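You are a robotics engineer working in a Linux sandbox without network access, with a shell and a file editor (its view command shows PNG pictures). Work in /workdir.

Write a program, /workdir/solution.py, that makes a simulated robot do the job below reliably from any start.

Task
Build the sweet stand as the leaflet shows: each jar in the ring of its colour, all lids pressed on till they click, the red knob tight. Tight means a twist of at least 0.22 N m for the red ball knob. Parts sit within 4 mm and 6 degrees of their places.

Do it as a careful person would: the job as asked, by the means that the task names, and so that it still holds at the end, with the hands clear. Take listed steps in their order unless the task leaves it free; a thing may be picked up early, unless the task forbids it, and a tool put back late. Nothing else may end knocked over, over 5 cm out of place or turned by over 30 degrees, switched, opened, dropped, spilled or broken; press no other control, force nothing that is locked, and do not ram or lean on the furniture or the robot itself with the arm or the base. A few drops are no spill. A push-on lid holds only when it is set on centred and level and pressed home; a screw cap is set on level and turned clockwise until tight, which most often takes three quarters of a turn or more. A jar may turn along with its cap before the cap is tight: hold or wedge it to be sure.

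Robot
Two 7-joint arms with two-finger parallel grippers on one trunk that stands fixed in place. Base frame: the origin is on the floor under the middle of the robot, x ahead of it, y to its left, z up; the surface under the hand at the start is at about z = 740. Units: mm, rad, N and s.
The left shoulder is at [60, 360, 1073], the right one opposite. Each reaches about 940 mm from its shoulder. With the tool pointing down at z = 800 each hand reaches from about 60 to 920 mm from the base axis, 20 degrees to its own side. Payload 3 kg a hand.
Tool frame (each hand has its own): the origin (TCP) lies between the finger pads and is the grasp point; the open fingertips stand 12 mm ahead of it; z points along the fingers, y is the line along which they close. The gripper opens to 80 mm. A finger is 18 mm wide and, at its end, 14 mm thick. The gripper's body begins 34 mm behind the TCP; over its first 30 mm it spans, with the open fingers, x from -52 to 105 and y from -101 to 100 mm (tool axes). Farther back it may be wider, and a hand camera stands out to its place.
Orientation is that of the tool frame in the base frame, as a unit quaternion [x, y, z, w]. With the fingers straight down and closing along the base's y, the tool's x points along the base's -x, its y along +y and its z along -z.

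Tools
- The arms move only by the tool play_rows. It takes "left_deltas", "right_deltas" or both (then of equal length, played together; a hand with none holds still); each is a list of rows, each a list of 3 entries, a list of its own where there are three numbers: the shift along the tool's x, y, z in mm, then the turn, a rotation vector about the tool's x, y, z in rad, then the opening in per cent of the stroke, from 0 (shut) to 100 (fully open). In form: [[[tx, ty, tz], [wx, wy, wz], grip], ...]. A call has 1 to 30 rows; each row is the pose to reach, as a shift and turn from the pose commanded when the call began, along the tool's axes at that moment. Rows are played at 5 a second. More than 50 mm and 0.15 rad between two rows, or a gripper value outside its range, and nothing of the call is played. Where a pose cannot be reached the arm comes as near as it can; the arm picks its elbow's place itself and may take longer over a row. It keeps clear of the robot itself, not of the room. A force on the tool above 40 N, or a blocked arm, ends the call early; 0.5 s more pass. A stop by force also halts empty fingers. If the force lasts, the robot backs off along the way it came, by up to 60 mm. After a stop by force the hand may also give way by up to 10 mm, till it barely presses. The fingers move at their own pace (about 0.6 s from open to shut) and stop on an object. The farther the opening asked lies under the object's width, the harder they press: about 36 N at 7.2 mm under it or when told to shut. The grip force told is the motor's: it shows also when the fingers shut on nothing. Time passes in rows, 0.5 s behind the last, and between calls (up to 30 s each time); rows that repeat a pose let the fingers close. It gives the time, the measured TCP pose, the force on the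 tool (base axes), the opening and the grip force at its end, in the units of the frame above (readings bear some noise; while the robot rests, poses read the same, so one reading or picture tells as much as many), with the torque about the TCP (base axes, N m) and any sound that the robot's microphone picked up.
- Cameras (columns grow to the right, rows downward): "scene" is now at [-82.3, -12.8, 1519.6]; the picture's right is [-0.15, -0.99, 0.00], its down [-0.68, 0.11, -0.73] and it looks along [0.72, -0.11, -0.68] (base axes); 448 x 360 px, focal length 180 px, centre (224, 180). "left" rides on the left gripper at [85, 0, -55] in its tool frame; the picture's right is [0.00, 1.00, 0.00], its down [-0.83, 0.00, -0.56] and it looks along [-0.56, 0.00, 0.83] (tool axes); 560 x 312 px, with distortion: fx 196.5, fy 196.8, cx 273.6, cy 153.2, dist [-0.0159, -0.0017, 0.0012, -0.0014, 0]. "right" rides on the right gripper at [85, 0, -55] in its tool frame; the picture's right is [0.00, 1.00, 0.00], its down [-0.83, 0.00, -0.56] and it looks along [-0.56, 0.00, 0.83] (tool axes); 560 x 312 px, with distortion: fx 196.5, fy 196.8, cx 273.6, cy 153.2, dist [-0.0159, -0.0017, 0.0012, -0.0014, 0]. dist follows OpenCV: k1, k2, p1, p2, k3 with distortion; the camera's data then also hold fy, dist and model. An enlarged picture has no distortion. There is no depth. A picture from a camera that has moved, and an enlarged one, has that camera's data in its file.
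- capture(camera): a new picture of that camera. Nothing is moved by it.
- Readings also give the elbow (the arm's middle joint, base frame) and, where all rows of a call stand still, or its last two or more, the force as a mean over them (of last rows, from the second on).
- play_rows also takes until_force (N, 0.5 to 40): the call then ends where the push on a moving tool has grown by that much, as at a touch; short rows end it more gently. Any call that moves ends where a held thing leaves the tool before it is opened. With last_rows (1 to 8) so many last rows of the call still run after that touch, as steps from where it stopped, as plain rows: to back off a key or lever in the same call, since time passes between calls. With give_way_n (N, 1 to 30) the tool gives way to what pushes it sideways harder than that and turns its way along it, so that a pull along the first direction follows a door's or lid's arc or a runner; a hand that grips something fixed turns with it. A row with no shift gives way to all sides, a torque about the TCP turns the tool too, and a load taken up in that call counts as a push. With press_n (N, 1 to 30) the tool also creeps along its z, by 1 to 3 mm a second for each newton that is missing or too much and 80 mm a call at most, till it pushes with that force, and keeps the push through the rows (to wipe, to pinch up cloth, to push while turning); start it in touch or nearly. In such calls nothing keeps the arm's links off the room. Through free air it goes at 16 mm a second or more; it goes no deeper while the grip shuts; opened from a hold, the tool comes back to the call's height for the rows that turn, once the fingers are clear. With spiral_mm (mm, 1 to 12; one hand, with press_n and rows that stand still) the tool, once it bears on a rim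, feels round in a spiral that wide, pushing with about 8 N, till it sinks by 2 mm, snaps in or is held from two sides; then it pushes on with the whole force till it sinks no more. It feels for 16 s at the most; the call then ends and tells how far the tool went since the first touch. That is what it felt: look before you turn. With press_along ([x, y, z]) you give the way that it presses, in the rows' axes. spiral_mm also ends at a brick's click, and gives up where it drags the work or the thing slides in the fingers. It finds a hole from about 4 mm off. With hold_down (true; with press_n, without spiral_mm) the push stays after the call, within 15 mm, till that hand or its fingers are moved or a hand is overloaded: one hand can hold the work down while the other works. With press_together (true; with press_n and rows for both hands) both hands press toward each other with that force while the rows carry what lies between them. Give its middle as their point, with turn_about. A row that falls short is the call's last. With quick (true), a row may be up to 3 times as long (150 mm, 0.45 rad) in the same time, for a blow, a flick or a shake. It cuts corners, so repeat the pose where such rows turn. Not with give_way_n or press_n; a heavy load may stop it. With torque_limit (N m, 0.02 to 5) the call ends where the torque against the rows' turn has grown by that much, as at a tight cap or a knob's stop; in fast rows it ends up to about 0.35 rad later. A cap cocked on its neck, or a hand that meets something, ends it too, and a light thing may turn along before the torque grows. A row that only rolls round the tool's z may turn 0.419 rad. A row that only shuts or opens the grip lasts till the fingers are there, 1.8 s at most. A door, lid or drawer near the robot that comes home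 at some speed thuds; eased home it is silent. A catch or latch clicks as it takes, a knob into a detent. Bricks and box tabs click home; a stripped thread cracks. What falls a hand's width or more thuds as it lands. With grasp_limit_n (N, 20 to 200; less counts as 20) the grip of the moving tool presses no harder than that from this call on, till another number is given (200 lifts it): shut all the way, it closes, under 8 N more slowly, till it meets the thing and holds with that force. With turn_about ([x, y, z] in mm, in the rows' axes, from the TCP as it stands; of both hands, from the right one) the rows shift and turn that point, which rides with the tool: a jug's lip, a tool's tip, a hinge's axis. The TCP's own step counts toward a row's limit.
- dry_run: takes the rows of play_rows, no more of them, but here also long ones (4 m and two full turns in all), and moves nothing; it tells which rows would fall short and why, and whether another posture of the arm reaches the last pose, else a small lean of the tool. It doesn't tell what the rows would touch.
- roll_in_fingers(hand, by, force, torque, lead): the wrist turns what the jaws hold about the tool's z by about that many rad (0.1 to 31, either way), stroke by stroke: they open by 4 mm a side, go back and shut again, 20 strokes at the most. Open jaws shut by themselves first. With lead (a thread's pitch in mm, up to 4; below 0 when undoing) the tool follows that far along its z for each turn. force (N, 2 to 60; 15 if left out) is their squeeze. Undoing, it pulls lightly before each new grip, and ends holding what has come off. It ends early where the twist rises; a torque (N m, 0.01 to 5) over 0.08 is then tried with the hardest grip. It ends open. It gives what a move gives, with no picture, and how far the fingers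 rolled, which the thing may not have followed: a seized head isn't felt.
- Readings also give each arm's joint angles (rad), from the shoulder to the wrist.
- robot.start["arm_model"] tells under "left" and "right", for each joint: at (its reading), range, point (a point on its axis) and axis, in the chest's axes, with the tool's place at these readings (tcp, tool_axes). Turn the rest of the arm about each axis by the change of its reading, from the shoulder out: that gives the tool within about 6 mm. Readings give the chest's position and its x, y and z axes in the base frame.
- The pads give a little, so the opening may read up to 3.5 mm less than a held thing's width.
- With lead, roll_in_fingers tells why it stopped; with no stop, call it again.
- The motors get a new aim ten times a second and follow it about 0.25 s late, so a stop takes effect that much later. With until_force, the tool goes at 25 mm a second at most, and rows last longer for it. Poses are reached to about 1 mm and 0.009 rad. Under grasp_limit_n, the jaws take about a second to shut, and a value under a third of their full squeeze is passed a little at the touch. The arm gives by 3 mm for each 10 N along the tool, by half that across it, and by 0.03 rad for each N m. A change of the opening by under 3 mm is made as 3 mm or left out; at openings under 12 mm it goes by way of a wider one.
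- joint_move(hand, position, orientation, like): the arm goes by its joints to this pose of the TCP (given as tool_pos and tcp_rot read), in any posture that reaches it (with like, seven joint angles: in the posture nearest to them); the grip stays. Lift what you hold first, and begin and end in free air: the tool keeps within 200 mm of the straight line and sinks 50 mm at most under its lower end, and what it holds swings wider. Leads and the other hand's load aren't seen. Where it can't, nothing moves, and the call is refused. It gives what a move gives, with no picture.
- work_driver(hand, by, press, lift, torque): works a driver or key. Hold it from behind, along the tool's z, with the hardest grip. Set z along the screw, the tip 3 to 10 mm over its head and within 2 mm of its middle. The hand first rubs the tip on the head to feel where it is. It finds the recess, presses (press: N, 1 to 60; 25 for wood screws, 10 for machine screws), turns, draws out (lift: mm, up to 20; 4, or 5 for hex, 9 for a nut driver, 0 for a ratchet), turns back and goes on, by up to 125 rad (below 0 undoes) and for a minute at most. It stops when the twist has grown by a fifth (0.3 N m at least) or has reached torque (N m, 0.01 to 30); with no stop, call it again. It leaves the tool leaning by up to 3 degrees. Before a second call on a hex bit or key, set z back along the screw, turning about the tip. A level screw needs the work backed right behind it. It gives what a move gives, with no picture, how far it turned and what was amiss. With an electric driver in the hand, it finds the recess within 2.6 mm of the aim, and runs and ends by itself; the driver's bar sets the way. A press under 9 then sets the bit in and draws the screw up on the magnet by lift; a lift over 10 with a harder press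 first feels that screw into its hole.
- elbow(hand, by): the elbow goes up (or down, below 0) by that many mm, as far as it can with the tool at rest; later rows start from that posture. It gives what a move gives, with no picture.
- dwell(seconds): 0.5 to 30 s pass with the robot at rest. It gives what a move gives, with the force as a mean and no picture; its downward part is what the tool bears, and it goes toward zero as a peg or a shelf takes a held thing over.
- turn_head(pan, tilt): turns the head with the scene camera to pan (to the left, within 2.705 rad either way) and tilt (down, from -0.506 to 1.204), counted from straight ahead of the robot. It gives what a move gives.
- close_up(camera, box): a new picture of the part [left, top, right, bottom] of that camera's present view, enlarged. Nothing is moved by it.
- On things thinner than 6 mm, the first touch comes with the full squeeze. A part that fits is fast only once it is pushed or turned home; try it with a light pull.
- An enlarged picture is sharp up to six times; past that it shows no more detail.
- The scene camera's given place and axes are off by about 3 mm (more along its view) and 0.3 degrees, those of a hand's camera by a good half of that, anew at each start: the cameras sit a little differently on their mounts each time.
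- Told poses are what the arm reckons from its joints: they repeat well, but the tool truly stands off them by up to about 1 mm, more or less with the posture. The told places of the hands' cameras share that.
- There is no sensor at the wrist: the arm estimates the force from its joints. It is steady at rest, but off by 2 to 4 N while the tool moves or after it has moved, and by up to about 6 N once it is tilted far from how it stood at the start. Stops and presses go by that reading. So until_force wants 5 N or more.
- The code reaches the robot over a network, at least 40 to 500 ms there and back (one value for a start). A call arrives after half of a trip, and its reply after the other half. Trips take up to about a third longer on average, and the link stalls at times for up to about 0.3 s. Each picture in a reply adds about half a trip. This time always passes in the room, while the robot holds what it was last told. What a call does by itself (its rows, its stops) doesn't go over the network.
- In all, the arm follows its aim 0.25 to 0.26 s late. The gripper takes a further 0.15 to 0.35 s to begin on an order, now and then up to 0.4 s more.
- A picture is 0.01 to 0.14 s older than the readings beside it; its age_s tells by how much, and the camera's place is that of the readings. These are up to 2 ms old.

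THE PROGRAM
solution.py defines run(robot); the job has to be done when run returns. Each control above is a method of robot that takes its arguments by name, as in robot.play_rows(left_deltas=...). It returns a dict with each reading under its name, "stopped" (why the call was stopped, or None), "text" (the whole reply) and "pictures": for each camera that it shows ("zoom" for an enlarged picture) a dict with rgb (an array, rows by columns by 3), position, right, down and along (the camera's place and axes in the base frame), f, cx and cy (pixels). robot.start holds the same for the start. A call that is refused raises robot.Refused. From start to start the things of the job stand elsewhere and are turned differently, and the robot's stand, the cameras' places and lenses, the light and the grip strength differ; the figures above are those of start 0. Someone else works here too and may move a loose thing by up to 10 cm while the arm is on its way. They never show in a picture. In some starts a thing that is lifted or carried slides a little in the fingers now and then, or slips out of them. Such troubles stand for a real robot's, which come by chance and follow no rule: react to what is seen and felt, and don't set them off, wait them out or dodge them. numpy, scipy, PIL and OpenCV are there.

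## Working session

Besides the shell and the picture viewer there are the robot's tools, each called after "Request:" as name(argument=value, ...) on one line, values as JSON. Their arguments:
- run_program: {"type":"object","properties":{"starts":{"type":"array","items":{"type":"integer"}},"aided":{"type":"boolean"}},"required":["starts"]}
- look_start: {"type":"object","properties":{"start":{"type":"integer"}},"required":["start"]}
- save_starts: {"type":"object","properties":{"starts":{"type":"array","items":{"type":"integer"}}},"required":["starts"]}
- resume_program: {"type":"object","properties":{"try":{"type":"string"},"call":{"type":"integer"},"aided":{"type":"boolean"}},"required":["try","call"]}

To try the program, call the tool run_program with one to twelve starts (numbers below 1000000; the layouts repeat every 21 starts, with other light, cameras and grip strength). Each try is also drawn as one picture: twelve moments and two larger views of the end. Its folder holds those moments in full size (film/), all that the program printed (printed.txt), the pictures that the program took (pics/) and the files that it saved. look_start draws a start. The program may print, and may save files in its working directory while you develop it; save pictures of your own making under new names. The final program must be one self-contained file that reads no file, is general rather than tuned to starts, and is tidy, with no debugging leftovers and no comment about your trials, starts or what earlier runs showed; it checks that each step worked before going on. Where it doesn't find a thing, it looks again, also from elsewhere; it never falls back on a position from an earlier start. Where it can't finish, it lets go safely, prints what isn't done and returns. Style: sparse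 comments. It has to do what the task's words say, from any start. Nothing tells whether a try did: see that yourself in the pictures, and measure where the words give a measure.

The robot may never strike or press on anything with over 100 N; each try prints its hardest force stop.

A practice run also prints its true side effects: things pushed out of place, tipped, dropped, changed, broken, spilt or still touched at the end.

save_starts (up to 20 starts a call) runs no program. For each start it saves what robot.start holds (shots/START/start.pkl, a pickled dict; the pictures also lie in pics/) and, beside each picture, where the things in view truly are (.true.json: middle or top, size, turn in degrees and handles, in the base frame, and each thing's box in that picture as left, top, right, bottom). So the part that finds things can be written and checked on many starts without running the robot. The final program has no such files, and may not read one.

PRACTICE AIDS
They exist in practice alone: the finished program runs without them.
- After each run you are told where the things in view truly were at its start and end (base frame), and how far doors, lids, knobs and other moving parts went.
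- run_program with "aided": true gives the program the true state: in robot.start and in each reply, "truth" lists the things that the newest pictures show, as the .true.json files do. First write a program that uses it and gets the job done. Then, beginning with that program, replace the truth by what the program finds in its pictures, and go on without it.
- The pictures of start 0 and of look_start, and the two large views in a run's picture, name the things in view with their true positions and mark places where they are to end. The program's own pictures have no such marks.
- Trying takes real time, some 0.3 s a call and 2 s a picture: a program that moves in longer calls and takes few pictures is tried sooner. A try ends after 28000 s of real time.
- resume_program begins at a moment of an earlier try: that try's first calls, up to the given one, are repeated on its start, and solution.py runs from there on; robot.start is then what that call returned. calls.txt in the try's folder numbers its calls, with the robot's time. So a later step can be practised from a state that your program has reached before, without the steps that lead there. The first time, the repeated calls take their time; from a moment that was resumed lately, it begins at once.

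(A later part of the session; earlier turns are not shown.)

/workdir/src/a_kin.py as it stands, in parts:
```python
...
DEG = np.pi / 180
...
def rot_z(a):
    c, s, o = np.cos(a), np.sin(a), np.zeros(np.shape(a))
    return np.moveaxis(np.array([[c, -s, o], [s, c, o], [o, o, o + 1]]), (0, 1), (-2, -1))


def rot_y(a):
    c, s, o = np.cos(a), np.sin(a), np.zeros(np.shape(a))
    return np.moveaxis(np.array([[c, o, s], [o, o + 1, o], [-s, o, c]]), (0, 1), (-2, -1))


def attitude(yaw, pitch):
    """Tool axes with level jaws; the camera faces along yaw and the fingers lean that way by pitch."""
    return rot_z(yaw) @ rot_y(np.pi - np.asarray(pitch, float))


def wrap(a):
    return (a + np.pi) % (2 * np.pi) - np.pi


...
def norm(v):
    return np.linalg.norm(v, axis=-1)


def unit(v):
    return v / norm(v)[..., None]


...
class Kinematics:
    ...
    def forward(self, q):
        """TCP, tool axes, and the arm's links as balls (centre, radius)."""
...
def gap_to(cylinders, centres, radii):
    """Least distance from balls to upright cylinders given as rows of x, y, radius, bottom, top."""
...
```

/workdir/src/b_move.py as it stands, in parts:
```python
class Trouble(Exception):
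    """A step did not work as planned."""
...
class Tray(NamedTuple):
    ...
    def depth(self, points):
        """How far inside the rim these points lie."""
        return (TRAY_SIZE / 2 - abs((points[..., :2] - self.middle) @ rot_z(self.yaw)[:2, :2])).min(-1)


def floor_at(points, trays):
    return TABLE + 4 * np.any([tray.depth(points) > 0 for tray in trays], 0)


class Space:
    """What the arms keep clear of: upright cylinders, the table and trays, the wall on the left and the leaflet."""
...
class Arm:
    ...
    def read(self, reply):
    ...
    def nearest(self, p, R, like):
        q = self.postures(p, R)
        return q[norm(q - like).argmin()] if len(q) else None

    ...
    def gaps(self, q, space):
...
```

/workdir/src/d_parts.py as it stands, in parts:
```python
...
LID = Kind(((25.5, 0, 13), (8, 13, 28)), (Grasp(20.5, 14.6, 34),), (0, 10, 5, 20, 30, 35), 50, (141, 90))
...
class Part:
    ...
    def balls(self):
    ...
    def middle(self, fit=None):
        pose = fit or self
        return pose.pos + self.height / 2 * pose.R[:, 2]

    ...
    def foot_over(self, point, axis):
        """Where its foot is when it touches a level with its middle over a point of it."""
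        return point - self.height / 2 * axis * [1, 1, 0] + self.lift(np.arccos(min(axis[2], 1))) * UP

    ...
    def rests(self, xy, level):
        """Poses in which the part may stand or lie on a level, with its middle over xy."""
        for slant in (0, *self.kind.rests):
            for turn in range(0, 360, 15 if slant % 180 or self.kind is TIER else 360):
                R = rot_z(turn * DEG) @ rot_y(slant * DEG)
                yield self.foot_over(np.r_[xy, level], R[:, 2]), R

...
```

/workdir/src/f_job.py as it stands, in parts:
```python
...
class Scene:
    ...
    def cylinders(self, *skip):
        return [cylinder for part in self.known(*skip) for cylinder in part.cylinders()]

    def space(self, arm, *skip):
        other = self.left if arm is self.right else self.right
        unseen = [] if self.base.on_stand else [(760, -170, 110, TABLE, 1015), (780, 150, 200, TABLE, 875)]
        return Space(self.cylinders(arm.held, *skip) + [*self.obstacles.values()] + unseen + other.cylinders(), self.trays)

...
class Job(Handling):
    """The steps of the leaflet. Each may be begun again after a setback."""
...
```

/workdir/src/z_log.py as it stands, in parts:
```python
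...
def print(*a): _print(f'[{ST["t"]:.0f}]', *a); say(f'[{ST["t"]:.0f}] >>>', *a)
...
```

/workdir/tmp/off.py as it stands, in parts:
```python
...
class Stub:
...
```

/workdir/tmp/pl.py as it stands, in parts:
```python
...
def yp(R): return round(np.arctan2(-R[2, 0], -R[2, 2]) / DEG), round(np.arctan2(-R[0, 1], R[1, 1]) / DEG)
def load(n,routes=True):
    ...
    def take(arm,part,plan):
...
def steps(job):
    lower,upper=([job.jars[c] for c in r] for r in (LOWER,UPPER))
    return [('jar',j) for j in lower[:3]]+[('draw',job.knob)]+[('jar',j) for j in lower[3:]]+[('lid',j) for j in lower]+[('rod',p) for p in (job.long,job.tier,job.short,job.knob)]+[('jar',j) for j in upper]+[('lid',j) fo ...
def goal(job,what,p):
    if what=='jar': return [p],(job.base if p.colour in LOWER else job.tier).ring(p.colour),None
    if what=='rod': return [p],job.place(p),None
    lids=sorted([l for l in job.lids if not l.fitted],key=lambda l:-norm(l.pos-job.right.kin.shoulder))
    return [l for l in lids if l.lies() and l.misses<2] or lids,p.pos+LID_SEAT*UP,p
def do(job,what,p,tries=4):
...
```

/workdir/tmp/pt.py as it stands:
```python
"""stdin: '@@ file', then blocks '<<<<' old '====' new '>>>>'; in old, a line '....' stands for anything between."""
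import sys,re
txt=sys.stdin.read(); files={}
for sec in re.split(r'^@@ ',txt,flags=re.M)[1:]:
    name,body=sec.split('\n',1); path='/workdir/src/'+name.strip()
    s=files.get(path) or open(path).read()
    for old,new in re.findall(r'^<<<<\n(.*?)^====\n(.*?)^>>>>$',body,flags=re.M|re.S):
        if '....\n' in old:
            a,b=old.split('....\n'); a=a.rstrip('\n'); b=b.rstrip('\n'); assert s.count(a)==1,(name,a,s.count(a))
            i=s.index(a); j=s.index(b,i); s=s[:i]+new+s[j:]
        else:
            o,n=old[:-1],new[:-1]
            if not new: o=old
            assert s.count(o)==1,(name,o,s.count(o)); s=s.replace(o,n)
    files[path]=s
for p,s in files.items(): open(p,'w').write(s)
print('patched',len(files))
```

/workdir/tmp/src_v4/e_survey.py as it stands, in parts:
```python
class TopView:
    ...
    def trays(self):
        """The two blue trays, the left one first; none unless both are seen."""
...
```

```bash
cd /workdir; export OPENBLAS_NUM_THREADS=1; cat > tmp/pl2.py <<'E'
exec(open('/workdir/tmp/pl.py').read())
_route=Arm.route; cases=[]
def route(self,goal,space):
    t0=time.time()
    try: r=_route(self,goal,space); ok=True
    except Trouble: ok=False
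    dt=time.time()-t0
    if not ok or dt>1.5:
        cases.append(dict(side=self.side,q=self.q,goal=goal,cyl=space.cylinders,trays=[tuple(t) for t in space.trays],opening=self.opening,load=self.load,axes=self.axes,held=self.held and self.held.name,ok=ok,dt=dt))
        g,p=self.gaps(np.array([self.q,goal]),space)
        print(ok,f'{dt:.1f}',self.side,self.held and self.held.name,self.q,goal,g,p.round(),[yp(R) for R in self.kin.forward(np.array([self.q,goal]))[1]],flush=True)
    if not ok: raise Trouble('no free way')
    return r
Arm.route=route
for n in map(int,sys.argv[1:]):
    job=load(n)
    for what,p in steps(job):
        try: do(job,what,p)
        except Trouble as e: print('T',e); do(job,what,p)
    print(n,[t for t in job.trace if '@' in t or ' c' not in t or float(t.split(' c')[-1].split()[0])>2],flush=True)
pickle.dump(cases,open(f'/workdir/tmp/routes{sys.argv[1]}.pkl','wb'))
E
(python3 tmp/pl2.py 8 1 > tmp/o1.txt 2>&1 &  python3 tmp/pl2.py 20 4 > tmp/o2.txt 2>&1; wait) ; cat tmp/o1.txt tmp/o2.txt
```

```text
True 2.0 right green jar [ 0.36  0.79  0.13  1.43  0.04  0.6  -0.38] [-0.35  1.24  0.95  0.89 -0.57  1.21 -1.22] [33.8  25.47] [[ 762.   -1.  910.]
 [ 853. -236.  912.]] [(20, 45), (20, 85)]
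True 2.1 right None [-0.35  1.24  0.95  0.89 -0.57  1.21 -1.22] [ 0.63  0.81  0.01  1.27 -0.01  1.06 -0.14] [25.47 41.11] [[ 853. -236.  912.]
 [ 661.   87.  909.]] [(20, 85), (0, 45)]
True 3.4 right yellow jar [ 0.63  0.81  0.01  1.27 -0.01  1.06 -0.14] [ 0.09  0.69  0.05  1.48 -0.04  0.98 -0.46] [33.22 30.18] [[ 661.   87.  909.]
 [ 771. -268.  911.]] [(0, 45), (0, 35)]
True 3.9 right lid [-0.53  0.62  0.45  2.14 -0.15 -0.12 -0.34] [ 0.67  1.15 -0.59  0.87 -0.08  1.13  1.5 ] [75.41 17.95] [[ 721. -390.  862.]
 [ 845. -142.  920.]] [(35, 15), (35, -60)]
False 5.0 right purple jar [ 0.23  1.28  1.09  0.89 -1.02  1.32 -0.22] [ 0.19  0.93  0.04  0.74 -0.01  1.38 -0.22] [31.67  8.11] [[ 668.  162.  909.]
 [ 840. -190. 1041.]] [(5, 70), (5, 25)]
False 3.9 right purple jar [ 0.23  1.28  1.09  0.89 -1.02  1.32 -0.22] [ 0.19  0.93  0.04  0.74 -0.01  1.38 -0.22] [31.67  8.11] [[ 668.  162.  909.]
 [ 840. -190. 1041.]] [(5, 70), (5, 25)]
True 3.0 right pink jar [ 0.6   0.7   0.    1.67  0.01  0.25 -0.02] [-0.18  0.4   0.32  1.75  0.42  0.71 -1.14] [72.86  8.11] [[ 698.   78.  910.]
 [ 765. -244. 1042.]] [(30, 35), (30, 55)]
8 ['l pink jar (0, -25)>(0, -75) c0.0 @[700, 80]', 'r knob (-40, -145)>(-40, -160) c3.6 @[660, -80]', 'l long sleeve (20, -10)>(20, -30) c0.1 @[640, 20]', 'l short sleeve (30, -15)>(30, -10) c0.7 @[640, 20]', '!! no free way', '!! no free way', 'l white jar (0, -5)>(0, -35) c0.0 @[660, -80]']
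True 4.2 right green jar [ 0.46  0.84 -0.01  1.27  0.04  0.86 -0.18] [-0.46  1.25  1.13  1.03 -0.92  1.28 -0.98] [48.81 20.13] [[ 763.  -13.  909.]
 [ 836. -258.  911.]] [(10, 35), (10, 80)]
True 2.1 right None [-0.46  1.25  1.13  1.03 -0.92  1.28 -0.98] [ 0.54  0.62  0.15  1.6  -0.11  0.92 -0.14] [20.13 38.9 ] [[ 836. -258.  911.]
 [ 604.   70.  909.]] [(10, 80), (0, 50)]
True 2.1 right None [ 0.37  0.75 -0.07  1.38  0.06  1.02 -0.94] [-0.03  1.03 -0.02  1.    0.02  1.11  0.38] [30.64 55.47] [[ 758. -136.  911.]
 [ 842. -397.  860.]] [(0, 70), (0, -25)]
True 6.2 right lid [-0.66  0.61  0.52  1.92  0.45  0.81 -2.02] [ 0.61  1.2  -0.57  0.73 -0.08  1.29  1.62] [77.89 21.21] [[ 675. -390.  862.]
 [ 840. -164.  920.]] [(35, 85), (35, -70)]
True 3.5 right None [ 0.61  1.2  -0.57  0.73 -0.08  1.29  1.62] [-0.44  0.44 -0.    2.06  0.    0.64  0.34] [21.21 77.14] [[ 840. -164.  920.]
 [ 596. -614.  861.]] [(35, -70), (0, -45)]
True 1.6 right lid [-0.44  0.44 -0.    2.06  0.    0.64  0.34] [ 0.31  0.74  0.01  1.37 -0.01  1.03 -0.82] [76.74 32.29] [[ 596. -614.  861.]
 [ 758. -136.  918.]] [(0, -45), (0, 65)]
True 3.2 right purple jar [ 0.02  1.15  1.14  1.33 -1.02  1.21 -0.22] [ 0.26  0.83 -0.11  0.92  0.03  1.33  0.62] [30.01  8.59] [[ 607.  145.  909.]
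 [ 829. -211. 1041.]] [(5, 80), (5, -25)]
True 2.4 right pink jar [ 0.56  0.71  0.02  1.65  0.02  0.26 -0.06] [-0.19  0.32  0.33  1.88  0.41  0.58 -0.98] [84.07  8.02] [[ 711.   64.  910.]
 [ 747. -255. 1042.]] [(30, 35), (30, 45)]
1 ['l long sleeve (0, -10)>(0, -30) c0.0 @[620, 20]', 'l short sleeve (10, -15)>(10, -30) c0.6 @[620, 20]', 'l knob (30, -55)>(30, 25) c0.2 @[620, 20]']
True 5.7 right green jar [ 0.43  0.85  0.03  1.24  0.06  0.89 -0.46] [-0.4   1.29  1.14  0.91 -0.92  1.34 -1.1 ] [35.13 24.64] [[ 764.  -10.  909.]
 [ 845. -257.  911.]] [(10, 50), (10, 85)]
True 2.5 right None [-0.4   1.29  1.14  0.91 -0.92  1.34 -1.1 ] [ 0.63  0.75 -0.01  1.37  0.01  1.02 -0.34] [24.64 51.22] [[ 845. -257.  911.]
 [ 657.   69.  909.]] [(10, 85), (0, 55)]
True 2.5 right yellow jar [ 0.63  0.75 -0.01  1.37  0.01  1.02 -0.34] [ 0.13  0.64 -0.02  1.55  0.02  0.95 -0.42] [32.15 29.15] [[ 657.   69.  909.]
 [ 759. -281.  911.]] [(0, 55), (0, 30)]
True 1.8 right None [ 0.13  0.64 -0.02  1.55  0.02  0.95 -0.42] [ 0.48  1.07  0.21  1.03  0.04  0.46 -0.38] [29.15 78.26] [[ 759. -281.  911.]
 [ 779.  143.  910.]] [(0, 30), (35, 50)]
False 13.7 right knob [ 0.38  1.19  0.05  1.    0.16  0.27 -3.42] [0.03 0.8  0.45 1.61 0.52 0.84 1.22] [70.88 44.5 ] [[873. -10. 857.]
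 [661.  -4. 857.]] [(-40, -150), (-40, -70)]
T no free way
True 3.8 right knob [ 0.38  1.19  0.05  1.    0.16  0.27 -3.42] [0.03 0.8  0.45 1.61 0.52 0.84 1.22] [70.88 44.5 ] [[873. -10. 857.]
 [661.  -4. 857.]] [(-40, -150), (-40, -70)]
True 3.4 right lid [-0.86  0.79  0.39  1.54  0.29  1.16 -2.18] [ 0.64  1.18 -0.61  0.82 -0.05  1.19  1.54] [73.35 16.22] [[ 660. -625.  862.]
 [ 846. -163.  920.]] [(35, 85), (35, -65)]
True 1.6 right None [ 0.64  1.18 -0.61  0.82 -0.05  1.19  1.54] [-0.35  0.48  0.02  1.99 -0.01  0.68  0.38] [16.22 77.14] [[ 846. -163.  920.]
 [ 638. -556.  861.]] [(35, -65), (0, -40)]
True 2.2 right lid [-0.35  0.48  0.02  1.99 -0.01  0.68  0.38] [ 0.3   0.75  0.02  1.34 -0.01  1.05 -0.82] [77.21 31.31] [[ 638. -556.  861.]
 [ 764. -136.  918.]] [(0, -40), (0, 65)]
True 2.4 right long sleeve [ 1.65  0.93 -1.18  2.24  0.23 -0.07  0.94] [-0.36  0.83  0.63  0.94  0.51  1.55 -1.66] [64.73 19.  ] [[ 655.  -99.  950.]
 [ 786. -214. 1152.]] [(55, -15), (55, 100)]
True 2.7 right pink jar [ 0.58  0.83  0.02  1.43 -0.    0.36 -0.02] [-0.24  0.36  0.37  1.82  0.39  0.64 -1.06] [72.35  8.25] [[ 738.   98.  910.]
 [ 755. -255. 1042.]] [(30, 35), (30, 50)]
True 1.5 right lid [-0.07  0.35 -0.01  2.37 -0.01  0.08  0.02] [ 0.56  0.53 -0.27  1.45 -0.22  1.06  1.3 ] [84.23  9.75] [[ 631. -404.  861.]
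 [ 759. -162. 1049.]] [(20, -5), (20, -50)]
20 ['r orange jar (0, 30)>(0, 35) c0.0 @[660, 80]', 'l pink jar (0, -25)>(0, -20) c0.0 @[740, 100]', 'r knob (-40, -150)>(-40, -70) c1.0 @[660, 0]', 'l long sleeve (10, -10)>(10, -40) c0.1 @[660, -100]', 'l purple jar (20, -5)>(20, -30) c0.1 @[680, 20]', 'l white jar (0, -10)>(0, -30) c0.0 @[680, 20]']
True 7.6 right green jar [ 0.52  0.4  -0.03  2.03 -0.    0.53  0.06] [-0.38  1.3   1.2   1.   -0.99  1.32 -0.98] [56.48 22.49] [[ 619.  -60.  905.]
 [ 828. -198.  911.]] [(10, 25), (10, 85)]
True 2.9 right None [-0.38  1.3   1.2   1.   -0.99  1.32 -0.98] [ 0.16  0.96  0.83  1.3  -0.72  1.17 -0.1 ] [22.49 35.76] [[ 828. -198.  911.]
 [ 623.  118.  909.]] [(10, 85), (0, 65)]
True 1.6 right None [ 0.22  0.62 -0.03  1.59  0.02  0.93 -0.34] [ 0.48  1.09  0.34  1.   -0.19  0.59 -0.26] [30.59 34.07] [[ 743. -224.  911.]
 [ 730.  195.  910.]] [(0, 30), (30, 55)]
True 3.5 right long sleeve [ 1.78  0.92 -1.2   2.3   0.27 -0.1   0.9 ] [-0.3   0.83  0.67  0.97  0.48  1.54 -1.66] [70.39 19.  ] [[ 615.  -59.  950.]
 [ 768. -157. 1152.]] [(55, -10), (55, 105)]
True 2.8 right pink jar [ 0.88  0.87 -0.38  1.37 -0.17  0.59  0.98] [-0.12  0.33  0.34  1.87  0.4   0.59 -0.98] [47.71  8.  ] [[ 743.   64.  910.]
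 [ 739. -199. 1042.]] [(30, -10), (30, 50)]
4 ['l green jar (0, -50)>(0, -40) c0.0 @[620, -60]', 'r blue jar (35, 70)>(35, -60) c3.4', 'l long sleeve (0, -5)>(0, -40) c0.0 @[620, -60]', 'l short sleeve (10, -15)>(10, -40) c0.6 @[620, -60]', 'l knob (20, -45)>(20, -35) c0.6 @[620, -60]', 'r purple jar (10, 105)>(10, 20) c3.4', 'l white jar (0, -10)>(0, -40) c0.0 @[620, -60]']
```

```bash
cd /workdir; export OPENBLAS_NUM_THREADS=1; cat > tmp/rt.py <<'E'
exec(open('/workdir/tmp/off.py').read())
job=Job(Stub(0)); seen=set(); tot=0
for f in ('8','20'):
    for c in pickle.load(open(f'/workdir/tmp/routes{f}.pkl','rb')):
        key=c['goal'].tobytes()
        if c['dt']<3.4 or key in seen: continue
        seen.add(key)
        arm=job.right if c['side']=='right' else job.left
        arm.q=c['q']; arm.p,arm.R=arm.kin.forward(arm.q)[:2]; arm.opening,arm.load,arm.axes,arm.held=c['opening'],c['load'],c['axes'],c['held']
        sp=Space(c['cyl'],[Tray(*t) for t in c['trays']]); out=[]
        for s in range(4):
            arm.rng=np.random.default_rng(s); t0=time.time()
            try:
                p=arm.route(c['goal'],sp); Q=np.vstack([np.linspace(a,b,10) for a,b in zip(p,p[1:])]); P=arm.kin.forward(Q)[0]
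                out.append(f'{len(p)-1}/{time.time()-t0:.1f}s/{norm(np.diff(P,axis=0)).sum():.0f}/z{P[:,2].max():.0f}')
            except Trouble: out.append(f'FAIL/{time.time()-t0:.1f}s')
            tot+=time.time()-t0
        print(c['held'],out,flush=True)
print(tot)
E
python3 tmp/rt.py > tmp/o1.txt &
sleep 3; python3 tmp/pt.py <<'E'
@@ b_move.py
<<<<
            gap, p = self.gaps(np.linspace(a, b, n), space)
            wanted = (end_gap - 2.5 + 0.12 * norm(p[:, None] - end_p)).min(1)
            return (gap >= np.minimum(wanted, 20)).all()
====
            for steps in (7, n):
                gap, p = self.gaps(np.linspace(a, b, steps)[1:-1], space)
                if (gap < wanted(p)).any():
                    return False
            return True
>>>>
<<<<
        def clear(a, b):
====
        def wanted(p):
            return np.minimum((end_gap - 2.5 + 0.12 * norm(p[..., None, :] - end_p)).min(-1), 20)

        def clear(a, b):
>>>>
<<<<
        for spread in (0, 40, 70, 110, 150, 200):
....
            weight = norm(
====
        for spread in (0, 40, 70, 110, 150, 40, 70, 110, 150, 200):
            for k in range(36 if spread else 0):
                t, scale = (k % 2, 0.4 * spread) if k < 18 else (self.rng.random(), spread)
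                p = end_p[0] + t * (end_p[1] - end_p[0]) + self.rng.normal(0, scale, 3)
                p[2] = max(p[2], end_p[:, 2].min()) + self.rng.random() * 1.5 * scale
                R = attitude(yaw[0] + t * turn + self.rng.normal(0, scale / 200), pitch[0] + t * (pitch[1] - pitch[0]))
                for inward in (0, 0.4 * scale, scale):
                    q = self.nearest(p + inward * unit((self.kin.shoulder - p) * [1, 1, 0]), R, ends[0] + t * (ends[1] - ends[0]))
                    if q is not None:
                        gap, p = self.gaps(q, space)
                        nodes += [q] if gap > wanted(p) + 1.5 else []
                        break
>>>>
<<<<
        pitch = np.arctan2(-end_R[:, 2, 0], -end_R[:, 2, 2])
====
        pitch = np.arctan2(-end_R[:, 2, 0], -end_R[:, 2, 2])
        roll = (ends[0, 6] - ends[1, 6]) * self.kin.mirror[1]
        turn = roll + wrap(yaw[1] - yaw[0] - roll)
>>>>
@@ a_kin.py
<<<<
    gap = np.full(centres.shape[:-2], 500.0)
    for x, y, r, z0, z1 in cylinders:
====
    gap = np.full(centres.shape[:-2], 500.0)
    for x, y, r, z0, z1 in cylinders:
>>>>
E
python3 tmp/rt.py; wait; cat tmp/o1.txt
```

```text
patched 2
yellow jar ['3/0.7s/499/z1036', 'FAIL/8.8s', '4/1.0s/441/z946', '4/0.8s/508/z940']
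lid ['4/1.2s/724/z1131', '3/4.9s/688/z1121', '4/1.2s/599/z1086', '4/2.5s/676/z1091']
purple jar ['2/0.3s/434/z1041', '3/0.3s/446/z1041', '2/0.2s/465/z1041', '3/0.5s/482/z1082']
green jar ['FAIL/8.6s', 'FAIL/8.4s', '3/2.2s/747/z1103', '3/8.5s/447/z1069']
lid ['3/7.3s/689/z1146', 'FAIL/7.2s', '3/6.9s/780/z1137', 'FAIL/7.6s']
None ['3/1.2s/939/z1105', '3/1.8s/768/z1041', '3/0.4s/736/z1049', '3/1.8s/804/z1144']
green jar ['FAIL/8.8s', '3/0.8s/506/z1077', '3/2.8s/751/z1104', 'FAIL/8.9s']
knob ['FAIL/8.5s', 'FAIL/8.0s', 'FAIL/7.8s', 'FAIL/8.2s']
lid ['FAIL/8.6s', 'FAIL/8.4s', 'FAIL/8.1s', 'FAIL/8.7s']
green jar ['2/2.7s/714/z1202', '3/1.0s/438/z963', 'FAIL/10.3s', 'FAIL/9.6s']
long sleeve ['3/7.3s/665/z1234', 'FAIL/8.2s', '4/3.4s/638/z1152', '4/0.9s/509/z1164']
215.4155638217926
yellow jar ['4/0.9s/481/z1005', '4/1.2s/423/z952', '3/1.4s/507/z981', '4/1.9s/497/z991']
lid ['4/4.2s/641/z1132', '4/2.9s/617/z1068', '3/3.4s/764/z1124', '3/3.8s/834/z1050']
purple jar ['2/0.7s/475/z1062', '2/0.1s/430/z1041', '2/0.2s/465/z1041', 'FAIL/3.4s']
green jar ['4/8.0s/689/z1191', '3/7.2s/544/z1046', '4/5.9s/1019/z1294', '4/4.5s/497/z1047']
lid ['5/3.4s/544/z976', '4/7.5s/1112/z1258', '3/7.7s/1515/z1276', '4/5.6s/771/z1065']
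None ['2/2.7s/968/z1209', '3/1.0s/762/z1090', '3/3.0s/800/z1133', '4/1.4s/778/z1057']
green jar ['4/4.0s/590/z1139', '3/7.0s/618/z1135', '3/7.1s/711/z1160', '4/4.3s/754/z1113']
knob ['3/10.5s/775/z1062', 'FAIL/17.6s', '5/8.6s/489/z927', 'FAIL/16.2s']
lid ['5/8.3s/799/z1133', '4/10.0s/867/z1064', '5/3.3s/1107/z980', '4/9.1s/1057/z1163']
green jar ['3/7.4s/626/z1137', '3/9.3s/633/z1133', '3/2.8s/456/z959', '4/6.4s/503/z1045']
long sleeve ['3/2.8s/612/z1224', '4/2.7s/606/z1160', '3/2.3s/558/z1152', '3/6.6s/574/z1154']
228.74165225028992
```

```bash
cd /workdir; export OPENBLAS_NUM_THREADS=1; python3 tmp/pt.py <<'E'
@@ b_move.py
<<<<
    def route(self, goal, space):
....
    def travel(self
====
    def route(self, goal, space):
        """Postures to pass on the way to goal, from a lazily checked roadmap."""
        nodes = [self.q, goal]
        ends = np.array(nodes)
        end_gap, end_p = self.gaps(ends, space)
        end_R = self.kin.forward(ends)[1]
        yaw = np.arctan2(-end_R[:, 0, 1], end_R[:, 1, 1])
        pitch = np.arctan2(-end_R[:, 2, 0], -end_R[:, 2, 2])
        roll = (ends[0, 6] - ends[1, 6]) * self.kin.mirror[1]
        turn = roll + wrap(yaw[1] - yaw[0] - roll)

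        def spare(q):
            gap, p = self.gaps(q, space)
            return (gap - np.minimum((end_gap - 2.5 + 0.12 * norm(p[..., None, :] - end_p)).min(-1), 20)).min()

        @cache
        def clear(i, j):
            step = np.abs(nodes[i] - nodes[j])
            counts = 5, int(max(step[:4].max() / 0.025, step.max() / 0.07)) + 3
            return all(spare(np.linspace(nodes[i], nodes[j], n)[1:-1]) >= 0 for n in counts)

        def add_node(t, spread):
            p = end_p[0] + t * (end_p[1] - end_p[0]) + self.rng.normal(0, spread, 3)
            p[2] = max(p[2], end_p[:, 2].min()) + self.rng.random() * 1.5 * spread
            R = attitude(yaw[0] + t * turn + self.rng.normal(0, spread / 250), pitch[0] + t * (pitch[1] - pitch[0]))
            for inward in np.outer((0, 0.5, 1, 2), spread * unit((self.kin.shoulder - p) * [1, 1, 0])):
                q = self.nearest(p + inward, R, ends[0] + t * (ends[1] - ends[0]))
                if q is not None and spare(q) > 1.5:
                    return nodes.append(q)

        blocked, path = [], [0, 1]
        for spread in (40, 70, 110, 150, 40, 70, 110, 150, 200, None):
            weight = norm((np.array(nodes)[:, None] - nodes) * [1.5, 1.5, 1, 1.5, 0.7, 0.7, 0.4]) ** 2 + 0.3
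            for _ in range(200):
                for i, j in blocked:
                    weight[i, j] = weight[j, i] = 0
                before, path = dijkstra(weight, indices=1, return_predecessors=True)[1], [0]
                while before[path[-1]] >= 0:
                    path.append(before[path[-1]])
                if path[-1] != 1:
                    break
                faults = [edge for edge in zip(path, path[1:]) if not clear(*edge)]
                if not faults:
                    way = [0]
                    while way[-1] != 1:
                        way.append(next(j for j in path[::-1] if clear(way[-1], j)))
                    return [nodes[i] for i in way]
                blocked += faults
            for k in range(32 if spread else 0):
                add_node(*((k % 2, 0.4 * spread) if k < 10 else (self.rng.random(), spread)))
        raise Trouble(f'no free way for the {self.side} arm')

>>>>
E
python3 tmp/rt.py
```

```text
patched 1
yellow jar ['3/0.6s/499/z1036', '4/0.9s/500/z1026', '3/1.7s/605/z1090', '4/0.8s/492/z965']
lid ['4/1.0s/813/z1131', '4/1.3s/627/z1083', '3/1.0s/630/z1088', '6/1.3s/464/z962']
purple jar ['3/0.3s/446/z1041', '2/0.2s/424/z1041', '2/0.2s/446/z1041', '2/0.2s/445/z1041']
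green jar ['3/1.1s/613/z1138', '3/1.1s/647/z1075', '4/2.2s/451/z1043', '3/1.1s/528/z1064']
lid ['4/1.0s/826/z1131', '6/1.3s/762/z1083', '4/0.9s/635/z1088', '5/1.5s/671/z1056']
None ['3/2.4s/883/z1021', '3/1.0s/778/z1073', '4/1.0s/776/z1073', '3/0.9s/827/z1171']
green jar ['3/1.6s/648/z1010', '4/2.4s/443/z1043', '3/2.2s/449/z1043', '3/1.0s/534/z1064']
knob ['5/0.2s/520/z911', '4/0.3s/457/z896', '4/0.2s/474/z924', '4/0.2s/496/z905']
lid ['4/1.1s/835/z1132', '6/2.4s/789/z1084', '5/1.8s/824/z1088', '5/2.3s/1031/z1180']
green jar ['4/1.1s/505/z1035', '5/0.3s/473/z1025', '4/1.2s/415/z1009', '3/0.4s/504/z1010']
long sleeve ['4/0.3s/532/z1187', '4/0.3s/519/z1152', '3/0.2s/530/z1154', '5/0.3s/765/z1233']
44.699963092803955
```

```bash
cd /workdir; export OPENBLAS_NUM_THREADS=1; python3 tmp/pt.py <<'E'
@@ f_job.py
<<<<
            i, j = take.argmin(), put.argmin()
====
            i = take.argmin()
            j = (put + [0.05 * norm(stance.posture - take_stances[i].posture) if stance else 0 for stance in put_stances]).argmin()
>>>>
E
cat > tmp/mc2.py <<'E'
"""a part falls somewhere about its way; planning only"""
exec(open('/workdir/tmp/pl.py').read())
rng=np.random.default_rng(int(sys.argv[1])); t00=time.time()
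while time.time()-t00<float(sys.argv[2]):
    n=int(rng.integers(21)); job=load(n,routes=False); S=[s for s in steps(job) if s[0]!='draw']; k=int(rng.integers(len(S)))
    if S[k][1] is job.tier: continue
    for what,p in S[:k]:
        c,seat,sup=goal(job,what,p); q=c[0]; q.pos,q.R,q.on_stand,q.fitted=seat,job.base.R,True,True
    what,p=S[k]; c,seat,sup=goal(job,what,p); q=c[0]
    t=rng.choice([0,0,.3,.6]); xy=q.pos[:2]+t*(seat-q.pos)[:2]+rng.normal(0,45,2)
    slant=q.kind.rests[int(rng.random()<.25) % len(q.kind.rests)] if q.kind is not LID else 141; az=rng.uniform(-180,180)
    q.R=rot_z(az*DEG)@rot_y(slant*DEG); q.pos=q.foot_over(np.r_[xy,floor_at(xy,job.trays)],q.R[:,2])
    b=q.balls()
    if gap_to(job.cylinders(q)+list(job.obstacles.values()),q.pos+b[:,:3]@q.R.T,b[:,3])<0 or xy[0]<job.trays[0].middle[0]-190 or xy[0]>job.trays[0].middle[0]+150: continue
    if min(abs(t.depth(xy)) for t in job.trays)<20: continue
    t0=time.time(); ok=do(job,what,p,3)
    print('OK ' if q.fitted else 'BAD',n,k,q.name,xy.round(),slant,round(az),f'{time.time()-t0:.0f}s',job.trace,flush=True)
E
(python3 tmp/mc2.py 1 500 > tmp/o1.txt 2>&1 &  python3 tmp/mc2.py 2 500 > tmp/o2.txt 2>&1; wait) ; cat tmp/o1.txt tmp/o2.txt | cut -c1-420
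```

```text
patched 1
Still running in the background as job /tmp/bash_jobs.1000/650e607a76af (pid 2845).
```

```bash
cd /workdir; cat /tmp/bash_jobs.1000/650e607a76af/rc 2>/dev/null; pgrep -fa mc2.py; cat tmp/o1.txt tmp/o2.txt | cut -c1-420
```

```text
0
BAD 19 5 lid [ 873. -298.] 141 -170 14s ['!! no way to fetch the lid', '!! no way to fetch the lid', 'r lid (0, -40)>(0, 5) c0.2']
OK  18 15 white jar [690.  26.] 90 -17 44s ['r pink jar (10, 35)>(10, 15) c0.0 @[600, -120]', 'l white jar (35, -15)>(35, -155) c0.5 @[660, 100] t90 az-155', 'l white jar (30, 25)>(-60, 45) c0.2 @[640, 80]', 'r white jar (30, 35)>(30, -45) c0.2']
OK  2 8 lid [ 566. -686.] 141 -158 3s ['r lid (35, 20)>(-54, -165) c0.6 @[640, 20]', 'r lid (10, 40)>(10, -90) c0.1']
BAD 15 15 white jar [800. -21.] 180 128 47s ['!! no way to fetch the white jar', '!! no way to fetch the white jar', '!! no way to fetch the white jar', 'FAILED jar white jar']
OK  17 12 short sleeve [777.  50.] 90 50 68s ['l pink jar (0, -25)>(0, -35) c0.0 @[640, 20]', 'l short sleeve (30, 50)>(-60, -175) c0.5 @[620, -100]', 'r short sleeve (0, -45)>(0, -45) c1.2']
BAD 4 2 red jar [752. 219.] 180 -37 39s ['!! no way to fetch the red jar', '!! no way to fetch the red jar', '!! no way to fetch the red jar', 'FAILED jar red jar']
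OK  1 16 pink jar [731.  27.] 90 -92 20s ['l pink jar (0, -90)>(0, -155) c0.4 @[660, 60] t90 az-155', 'l pink jar (30, 25)>(-60, 45) c0.2 @[640, 40]', 'r pink jar (30, 35)>(30, 45) c0.2']
OK  7 2 red jar [686. 150.] 90 71 36s ['l blue jar (0, -20)>(0, -45) c0.0 @[600, -100]', 'l red jar (10, 70)>(10, 155) c1.7 @[620, 200] t90 az155', 'l red jar (30, -25)>(-60, -130) c0.4 @[760, 0]', 'r red jar (0, -15)>(0, -35) c0.0']
OK  2 14 purple jar [599. 170.] 90 105 9s ['l purple jar (30, -75)>(-60, -140) c0.3 @[640, 20]', 'r purple jar (0, 30)>(0, 20) c1.1']
BAD 20 5 lid [ 877. -306.] 141 167 15s ['!! no way to fetch the lid', '!! no way to fetch the lid', 'r lid (10, -30)>(10, 85) c0.1']
BAD 20 14 purple jar [842. 119.] 90 -40 133s ['l pink jar (0, -25)>(0, -30) c0.0 @[680, 40]', '!! no way to fetch the purple jar', '!! no way to fetch the purple jar', '!! no way to fetch the purple jar', 'FAILED jar purple jar']
OK  3 14 purple jar [633. 128.] 90 -153 10s ['l purple jar (30, 25)>(-60, -115) c0.5 @[620, 20]', 'r purple jar (0, 35)>(0, 15) c1.1']
BAD 12 17 lid [ 666. -322.] 141 11 19s ['!! no way to fetch the lid', '!! no way to fetch the lid', 'r lid (5, 0)>(5, 150) c0.7']
OK  20 5 lid [ 848. -438.] 141 -111 10s ['r lid (0, 0)>(0, 30) c0.1 @[680, 20]', 'r lid (30, 65)>(-59, 165) c2.4 @[660, -100]', 'r lid (10, -10)>(10, 85) c0.1']
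OK  7 13 knob [798.  65.] 180 -50 68s ['l knob (10, -35)>(10, 25) c2.0 @[620, 0] t180 az-157', 'r knob (-55, -170)>(35, 155) c1.1 @[700, -440] t67 az155', 'r knob (20, -25)>(-47, -160) c0.3 @[620, 0]', 'r knob (0, 45)>(0, 30) c0.4']
OK  6 16 pink jar [707.  17.] 90 57 8s ['l pink jar (30, -125)>(-60, -115) c0.4 @[640, 40]', 'r pink jar (30, 35)>(30, 45) c0.2']
OK  9 17 lid [ 674. -428.] 141 -55 5s ['r lid (35, 125)>(-54, 95) c0.8 @[620, -40]', 'r lid (5, -5)>(5, 30) c1.5']
BAD 12 10 long sleeve [819.  42.] 90 -10 83s ['!! no way to fetch the long sleeve', '!! no way to fetch the long sleeve', '!! no way to fetch the long sleeve', 'FAILED rod long sleeve']
OK  14 14 purple jar [545. 184.] 90 65 9s ['l purple jar (30, -115)>(-60, -130) c0.2 @[620, 20]', 'r purple jar (0, 35)>(0, 25) c1.1']
OK  13 4 orange jar [616.  67.] 90 -1 3s ['l orange jar (30, -180)>(-60, -100) c0.3 @[640, 20]', 'r orange jar (0, 30)>(0, -30) c0.0']
OK  2 13 knob [767.  -4.] 180 -166 43s ['r knob (35, -30)>(-55, -25) c1.8 @[640, -400] t67 az155', 'r knob (20, -25)>(-47, -155) c1.6 @[640, 20]', 'r knob (0, 45)>(0, 25) c0.4']
BAD 7 10 long sleeve [743. 104.] 90 -41 297s ['l pink jar (0, -25)>(0, -35) c0.0 @[620, 0]', 'l long sleeve (10, -40)>(10, -175) c0.3 @[740, 60] t90 az-175', 'l long sleeve (10, -175)>(10, -175) c0.2 @[740, 60] t90 az-175', 'l long sleeve (10, -175)>(10, -175) c0.2 @[740, 60] t90 az-175', 'l long sleeve (10, -175)>(10, -175) c0.2 @[740, 60] t90 az-175', 'l long sleeve (10, -175)>(10, -175) c0.2 @[740, 60] t90 az-175'
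OK  12 19 lid [ 554. -195.] 141 -173 4s ['r lid (35, 5)>(-54, 160) c0.6 @[640, 20]', 'r lid (10, 30)>(10, 30) c0.3']
OK  2 8 lid [ 706. -375.] 141 42 13s ['r lid (10, 40)>(10, -175) c2.3 @[640, 20] t141 az-175', 'l lid (-55, -170)>(34, 25) c2.9 @[640, 20]', 'r lid (10, 40)>(10, -90) c0.1']
BAD 4 10 long sleeve [778. 226.] 90 -165 296s ['l white jar (0, -10)>(0, -45) c0.0 @[620, -60]', 'l long sleeve (0, -165)>(0, 155) c0.2 @[760, 200] t90 az155', 'l long sleeve (0, 155)>(0, 155) c0.1 @[760, 200] t90 az155', 'l long sleeve (0, 155)>(0, 155) c0.1 @[760, 200] t90 az155', 'l long sleeve (0, 155)>(0, 155) c0.1 @[760, 200] t90 az155', 'l long sleeve (0, 155)>(0, 155) c0.1 @[760, 200] t90 az155', 'l long slee
```

```bash
cd /workdir; ls; wc -l src/*; cat build.sh; cat /tmp/bash_jobs.1000/650e607a76af/stdout | tail -40; cat /tmp/bash_jobs.1000/650e607a76af/stderr | tail
```

```text
build.sh
exp1.py
exp2.py
exp3.py
kin.py
lib0.py
pics
runs
shots
solution.py
src
start0
tmp
  154 src/a_kin.py
  269 src/b_move.py
  202 src/c_see.py
  177 src/d_parts.py
  146 src/e_survey.py
  726 src/f_job.py
   69 src/z_log.py
 1743 total
#!/bin/sh
cd /workdir
cat src/[a-f]_*.py > solution.py
[ "$1" = log ] && cat src/z_log.py >> solution.py
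python3 -c "import ast;ast.parse(open('/workdir/solution.py').read())" && wc solution.py
patched 1
BAD 19 5 lid [ 873. -298.] 141 -170 14s ['!! no way to fetch the lid', '!! no way to fetch the lid', 'r lid (0, -40)>(0, 5) c0.2']
OK  18 15 white jar [690.  26.] 90 -17 44s ['r pink jar (10, 35)>(10, 15) c0.0 @[600, -120]', 'l white jar (35, -15)>(35, -155) c0.5 @[660, 100] t90 az-155', 'l white jar (30, 25)>(-60, 45) c0.2 @[640, 80]', 'r white jar (30, 35)>(30, -45) c0.2']
OK  2 8 lid [ 566. -686.] 141 -158 3s ['r lid (35, 20)>(-54, -165) c0.6 @[640, 20]', 'r lid (10, 40)>(10, -90) c0.1']
BAD 15 15 white jar [800. -21.] 180 128 47s ['!! no way to fetch the white jar', '!! no way to fetch the white jar', '!! no way to fetch the white jar', 'FAILED jar white jar']
OK  17 12 short sleeve [777.  50.] 90 50 68s ['l pink jar (0, -25)>(0, -35) c0.0 @[640, 20]', 'l short sleeve (30, 50)>(-60, -175) c0.5 @[620, -100]', 'r short sleeve (0, -45)>(0, -45) c1.2']
BAD 4 2 red jar [752. 219.] 180 -37 39s ['!! no way to fetch the red jar', '!! no way to fetch the red jar', '!! no way to fetch the red jar', 'FAILED jar red jar']
OK  1 16 pink jar [731.  27.] 90 -92 20s ['l pink jar (0, -90)>(0, -155) c0.4 @[660, 60] t90 az-155', 'l pink jar (30, 25)>(-60, 45) c0.2 @[640, 40]', 'r pink jar (30, 35)>(30, 45) c0.2']
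OK  7 2 red jar [686. 150.] 90 71 36s ['l blue jar (0, -20)>(0, -45) c0.0 @[600, -100]', 'l red jar (10, 70)>(10, 155) c1.7 @[620, 200] t90 az155', 'l red jar (30, -25)>(-60, -130) c0.4 @[760, 0]', 'r red jar (0, -15)>(0, -35) c0.0']
OK  2 14 purple jar [599. 170.] 90 105 9s ['l purple jar (30, -75)>(-60, -140) c0.3 @[640, 20]', 'r purple jar (0, 30)>(0, 20) c1.1']
BAD 20 5 lid [ 877. -306.] 141 167 15s ['!! no way to fetch the lid', '!! no way to fetch the lid', 'r lid (10, -30)>(10, 85) c0.1']
BAD 20 14 purple jar [842. 119.] 90 -40 133s ['l pink jar (0, -25)>(0, -30) c0.0 @[680, 40]', '!! no way to fetch the purple jar', '!! no way to fetch the purple jar', '!! no way to fetch the purple jar', 'FAILED jar purple jar']
OK  3 14 purple jar [633. 128.] 90 -153 10s ['l purple jar (30, 25)>(-60, -115) c0.5 @[620, 20]', 'r purple jar (0, 35)>(0, 15) c1.1']
BAD 12 17 lid [ 666. -322.] 141 11 19s ['!! no way to fetch the lid', '!! no way to fetch the lid', 'r lid (5, 0)>(5, 150) c0.7']
OK  20 5 lid [ 848. -438.] 141 -111 10s ['r lid (0, 0)>(0, 30) c0.1 @[680, 20]', 'r lid (30, 65)>(-59, 165) c2.4 @[660, -100]', 'r lid (10, -10)>(10, 85) c0.1']
OK  7 13 knob [798.  65.] 180 -50 68s ['l knob (10, -35)>(10, 25) c2.0 @[620, 0] t180 az-157', 'r knob (-55, -170)>(35, 155) c1.1 @[700, -440] t67 az155', 'r knob (20, -25)>(-47, -160) c0.3 @[620, 0]', 'r knob (0, 45)>(0, 30) c0.4']
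OK  6 16 pink jar [707.  17.] 90 57 8s ['l pink jar (30, -125)>(-60, -115) c0.4 @[640, 40]', 'r pink jar (30, 35)>(30, 45) c0.2']
OK  9 17 lid [ 674. -428.] 141 -55 5s ['r lid (35, 125)>(-54, 95) c0.8 @[620, -40]', 'r lid (5, -5)>(5, 30) c1.5']
BAD 12 10 long sleeve [819.  42.] 90 -10 83s ['!! no way to fetch the long sleeve', '!! no way to fetch the long sleeve', '!! no way to fetch the long sleeve', 'FAILED rod long sleeve']
OK  14 14 purple jar [545. 184.] 90 65 9s ['l purple jar (30, -115)>(-60, -130) c0.2 @[620, 20]', 'r purple jar (0, 35)>(0, 25) c1.1']
OK  13 4 orange jar [616.  67.] 90 -1 3s ['l orange jar (30, -180)>(-60, -100) c0.3 @[640, 20]', 'r orange jar (0, 30)>(0, -30) c0.0']
OK  2 13 knob [767.  -4.] 180 -166 43s ['r knob (35, -30)>(-55, -25) c1.8 @[640, -400] t67 az155', 'r knob (20, -25)>(-47, -155) c1.6 @[640, 20]', 'r knob (0, 45)>(0, 25) c0.4']
BAD 7 10 long sleeve [743. 104.] 90 -41 297s ['l pink jar (0, -25)>(0, -35) c0.0 @[620, 0]', 'l long sleeve (10, -40)>(10, -175) c0.3 @[740, 60] t90 az-175', 'l long sleeve (10, -175)>(10, -175) c0.2 @[740, 60] t90 az-175', 'l long sleeve (10, -175)>(10, -175) c0.2 @[740, 60] t90 az-175', 'l long sleeve (10, -175)>(10, -175) c0.2 @[740, 60] t90 az-175', 'l long sleeve (10, -175)>(10, -175) c0.2 @[740, 60] t90 az-175'
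OK  12 19 lid [ 554. -195.] 141 -173 4s ['r lid (35, 5)>(-54, 160) c0.6 @[640, 20]', 'r lid (10, 30)>(10, 30) c0.3']
OK  2 8 lid [ 706. -375.] 141 42 13s ['r lid (10, 40)>(10, -175) c2.3 @[640, 20] t141 az-175', 'l lid (-55, -170)>(34, 25) c2.9 @[640, 20]', 'r lid (10, 40)>(10, -90) c0.1']
BAD 4 10 long sleeve [778. 226.] 90 -165 296s ['l white jar (0, -10)>(0, -45) c0.0 @[620, -60]', 'l long sleeve (0, -165)>(0, 155) c0.2 @[760, 200] t90 az155', 'l long sleeve (0, 155)>(0, 155) c0.1 @[760, 200] t90 az155', 'l long sleeve (0, 155)>(0, 155) c0.1 @[760, 200] t90 az155', 'l long sleeve (0, 155)>(0, 155) c0.1 @[760, 200] t90 az155', 'l long sleeve (0, 155)>(0, 155) c0.1 @[760, 200] t90 az155', 'l long slee
```

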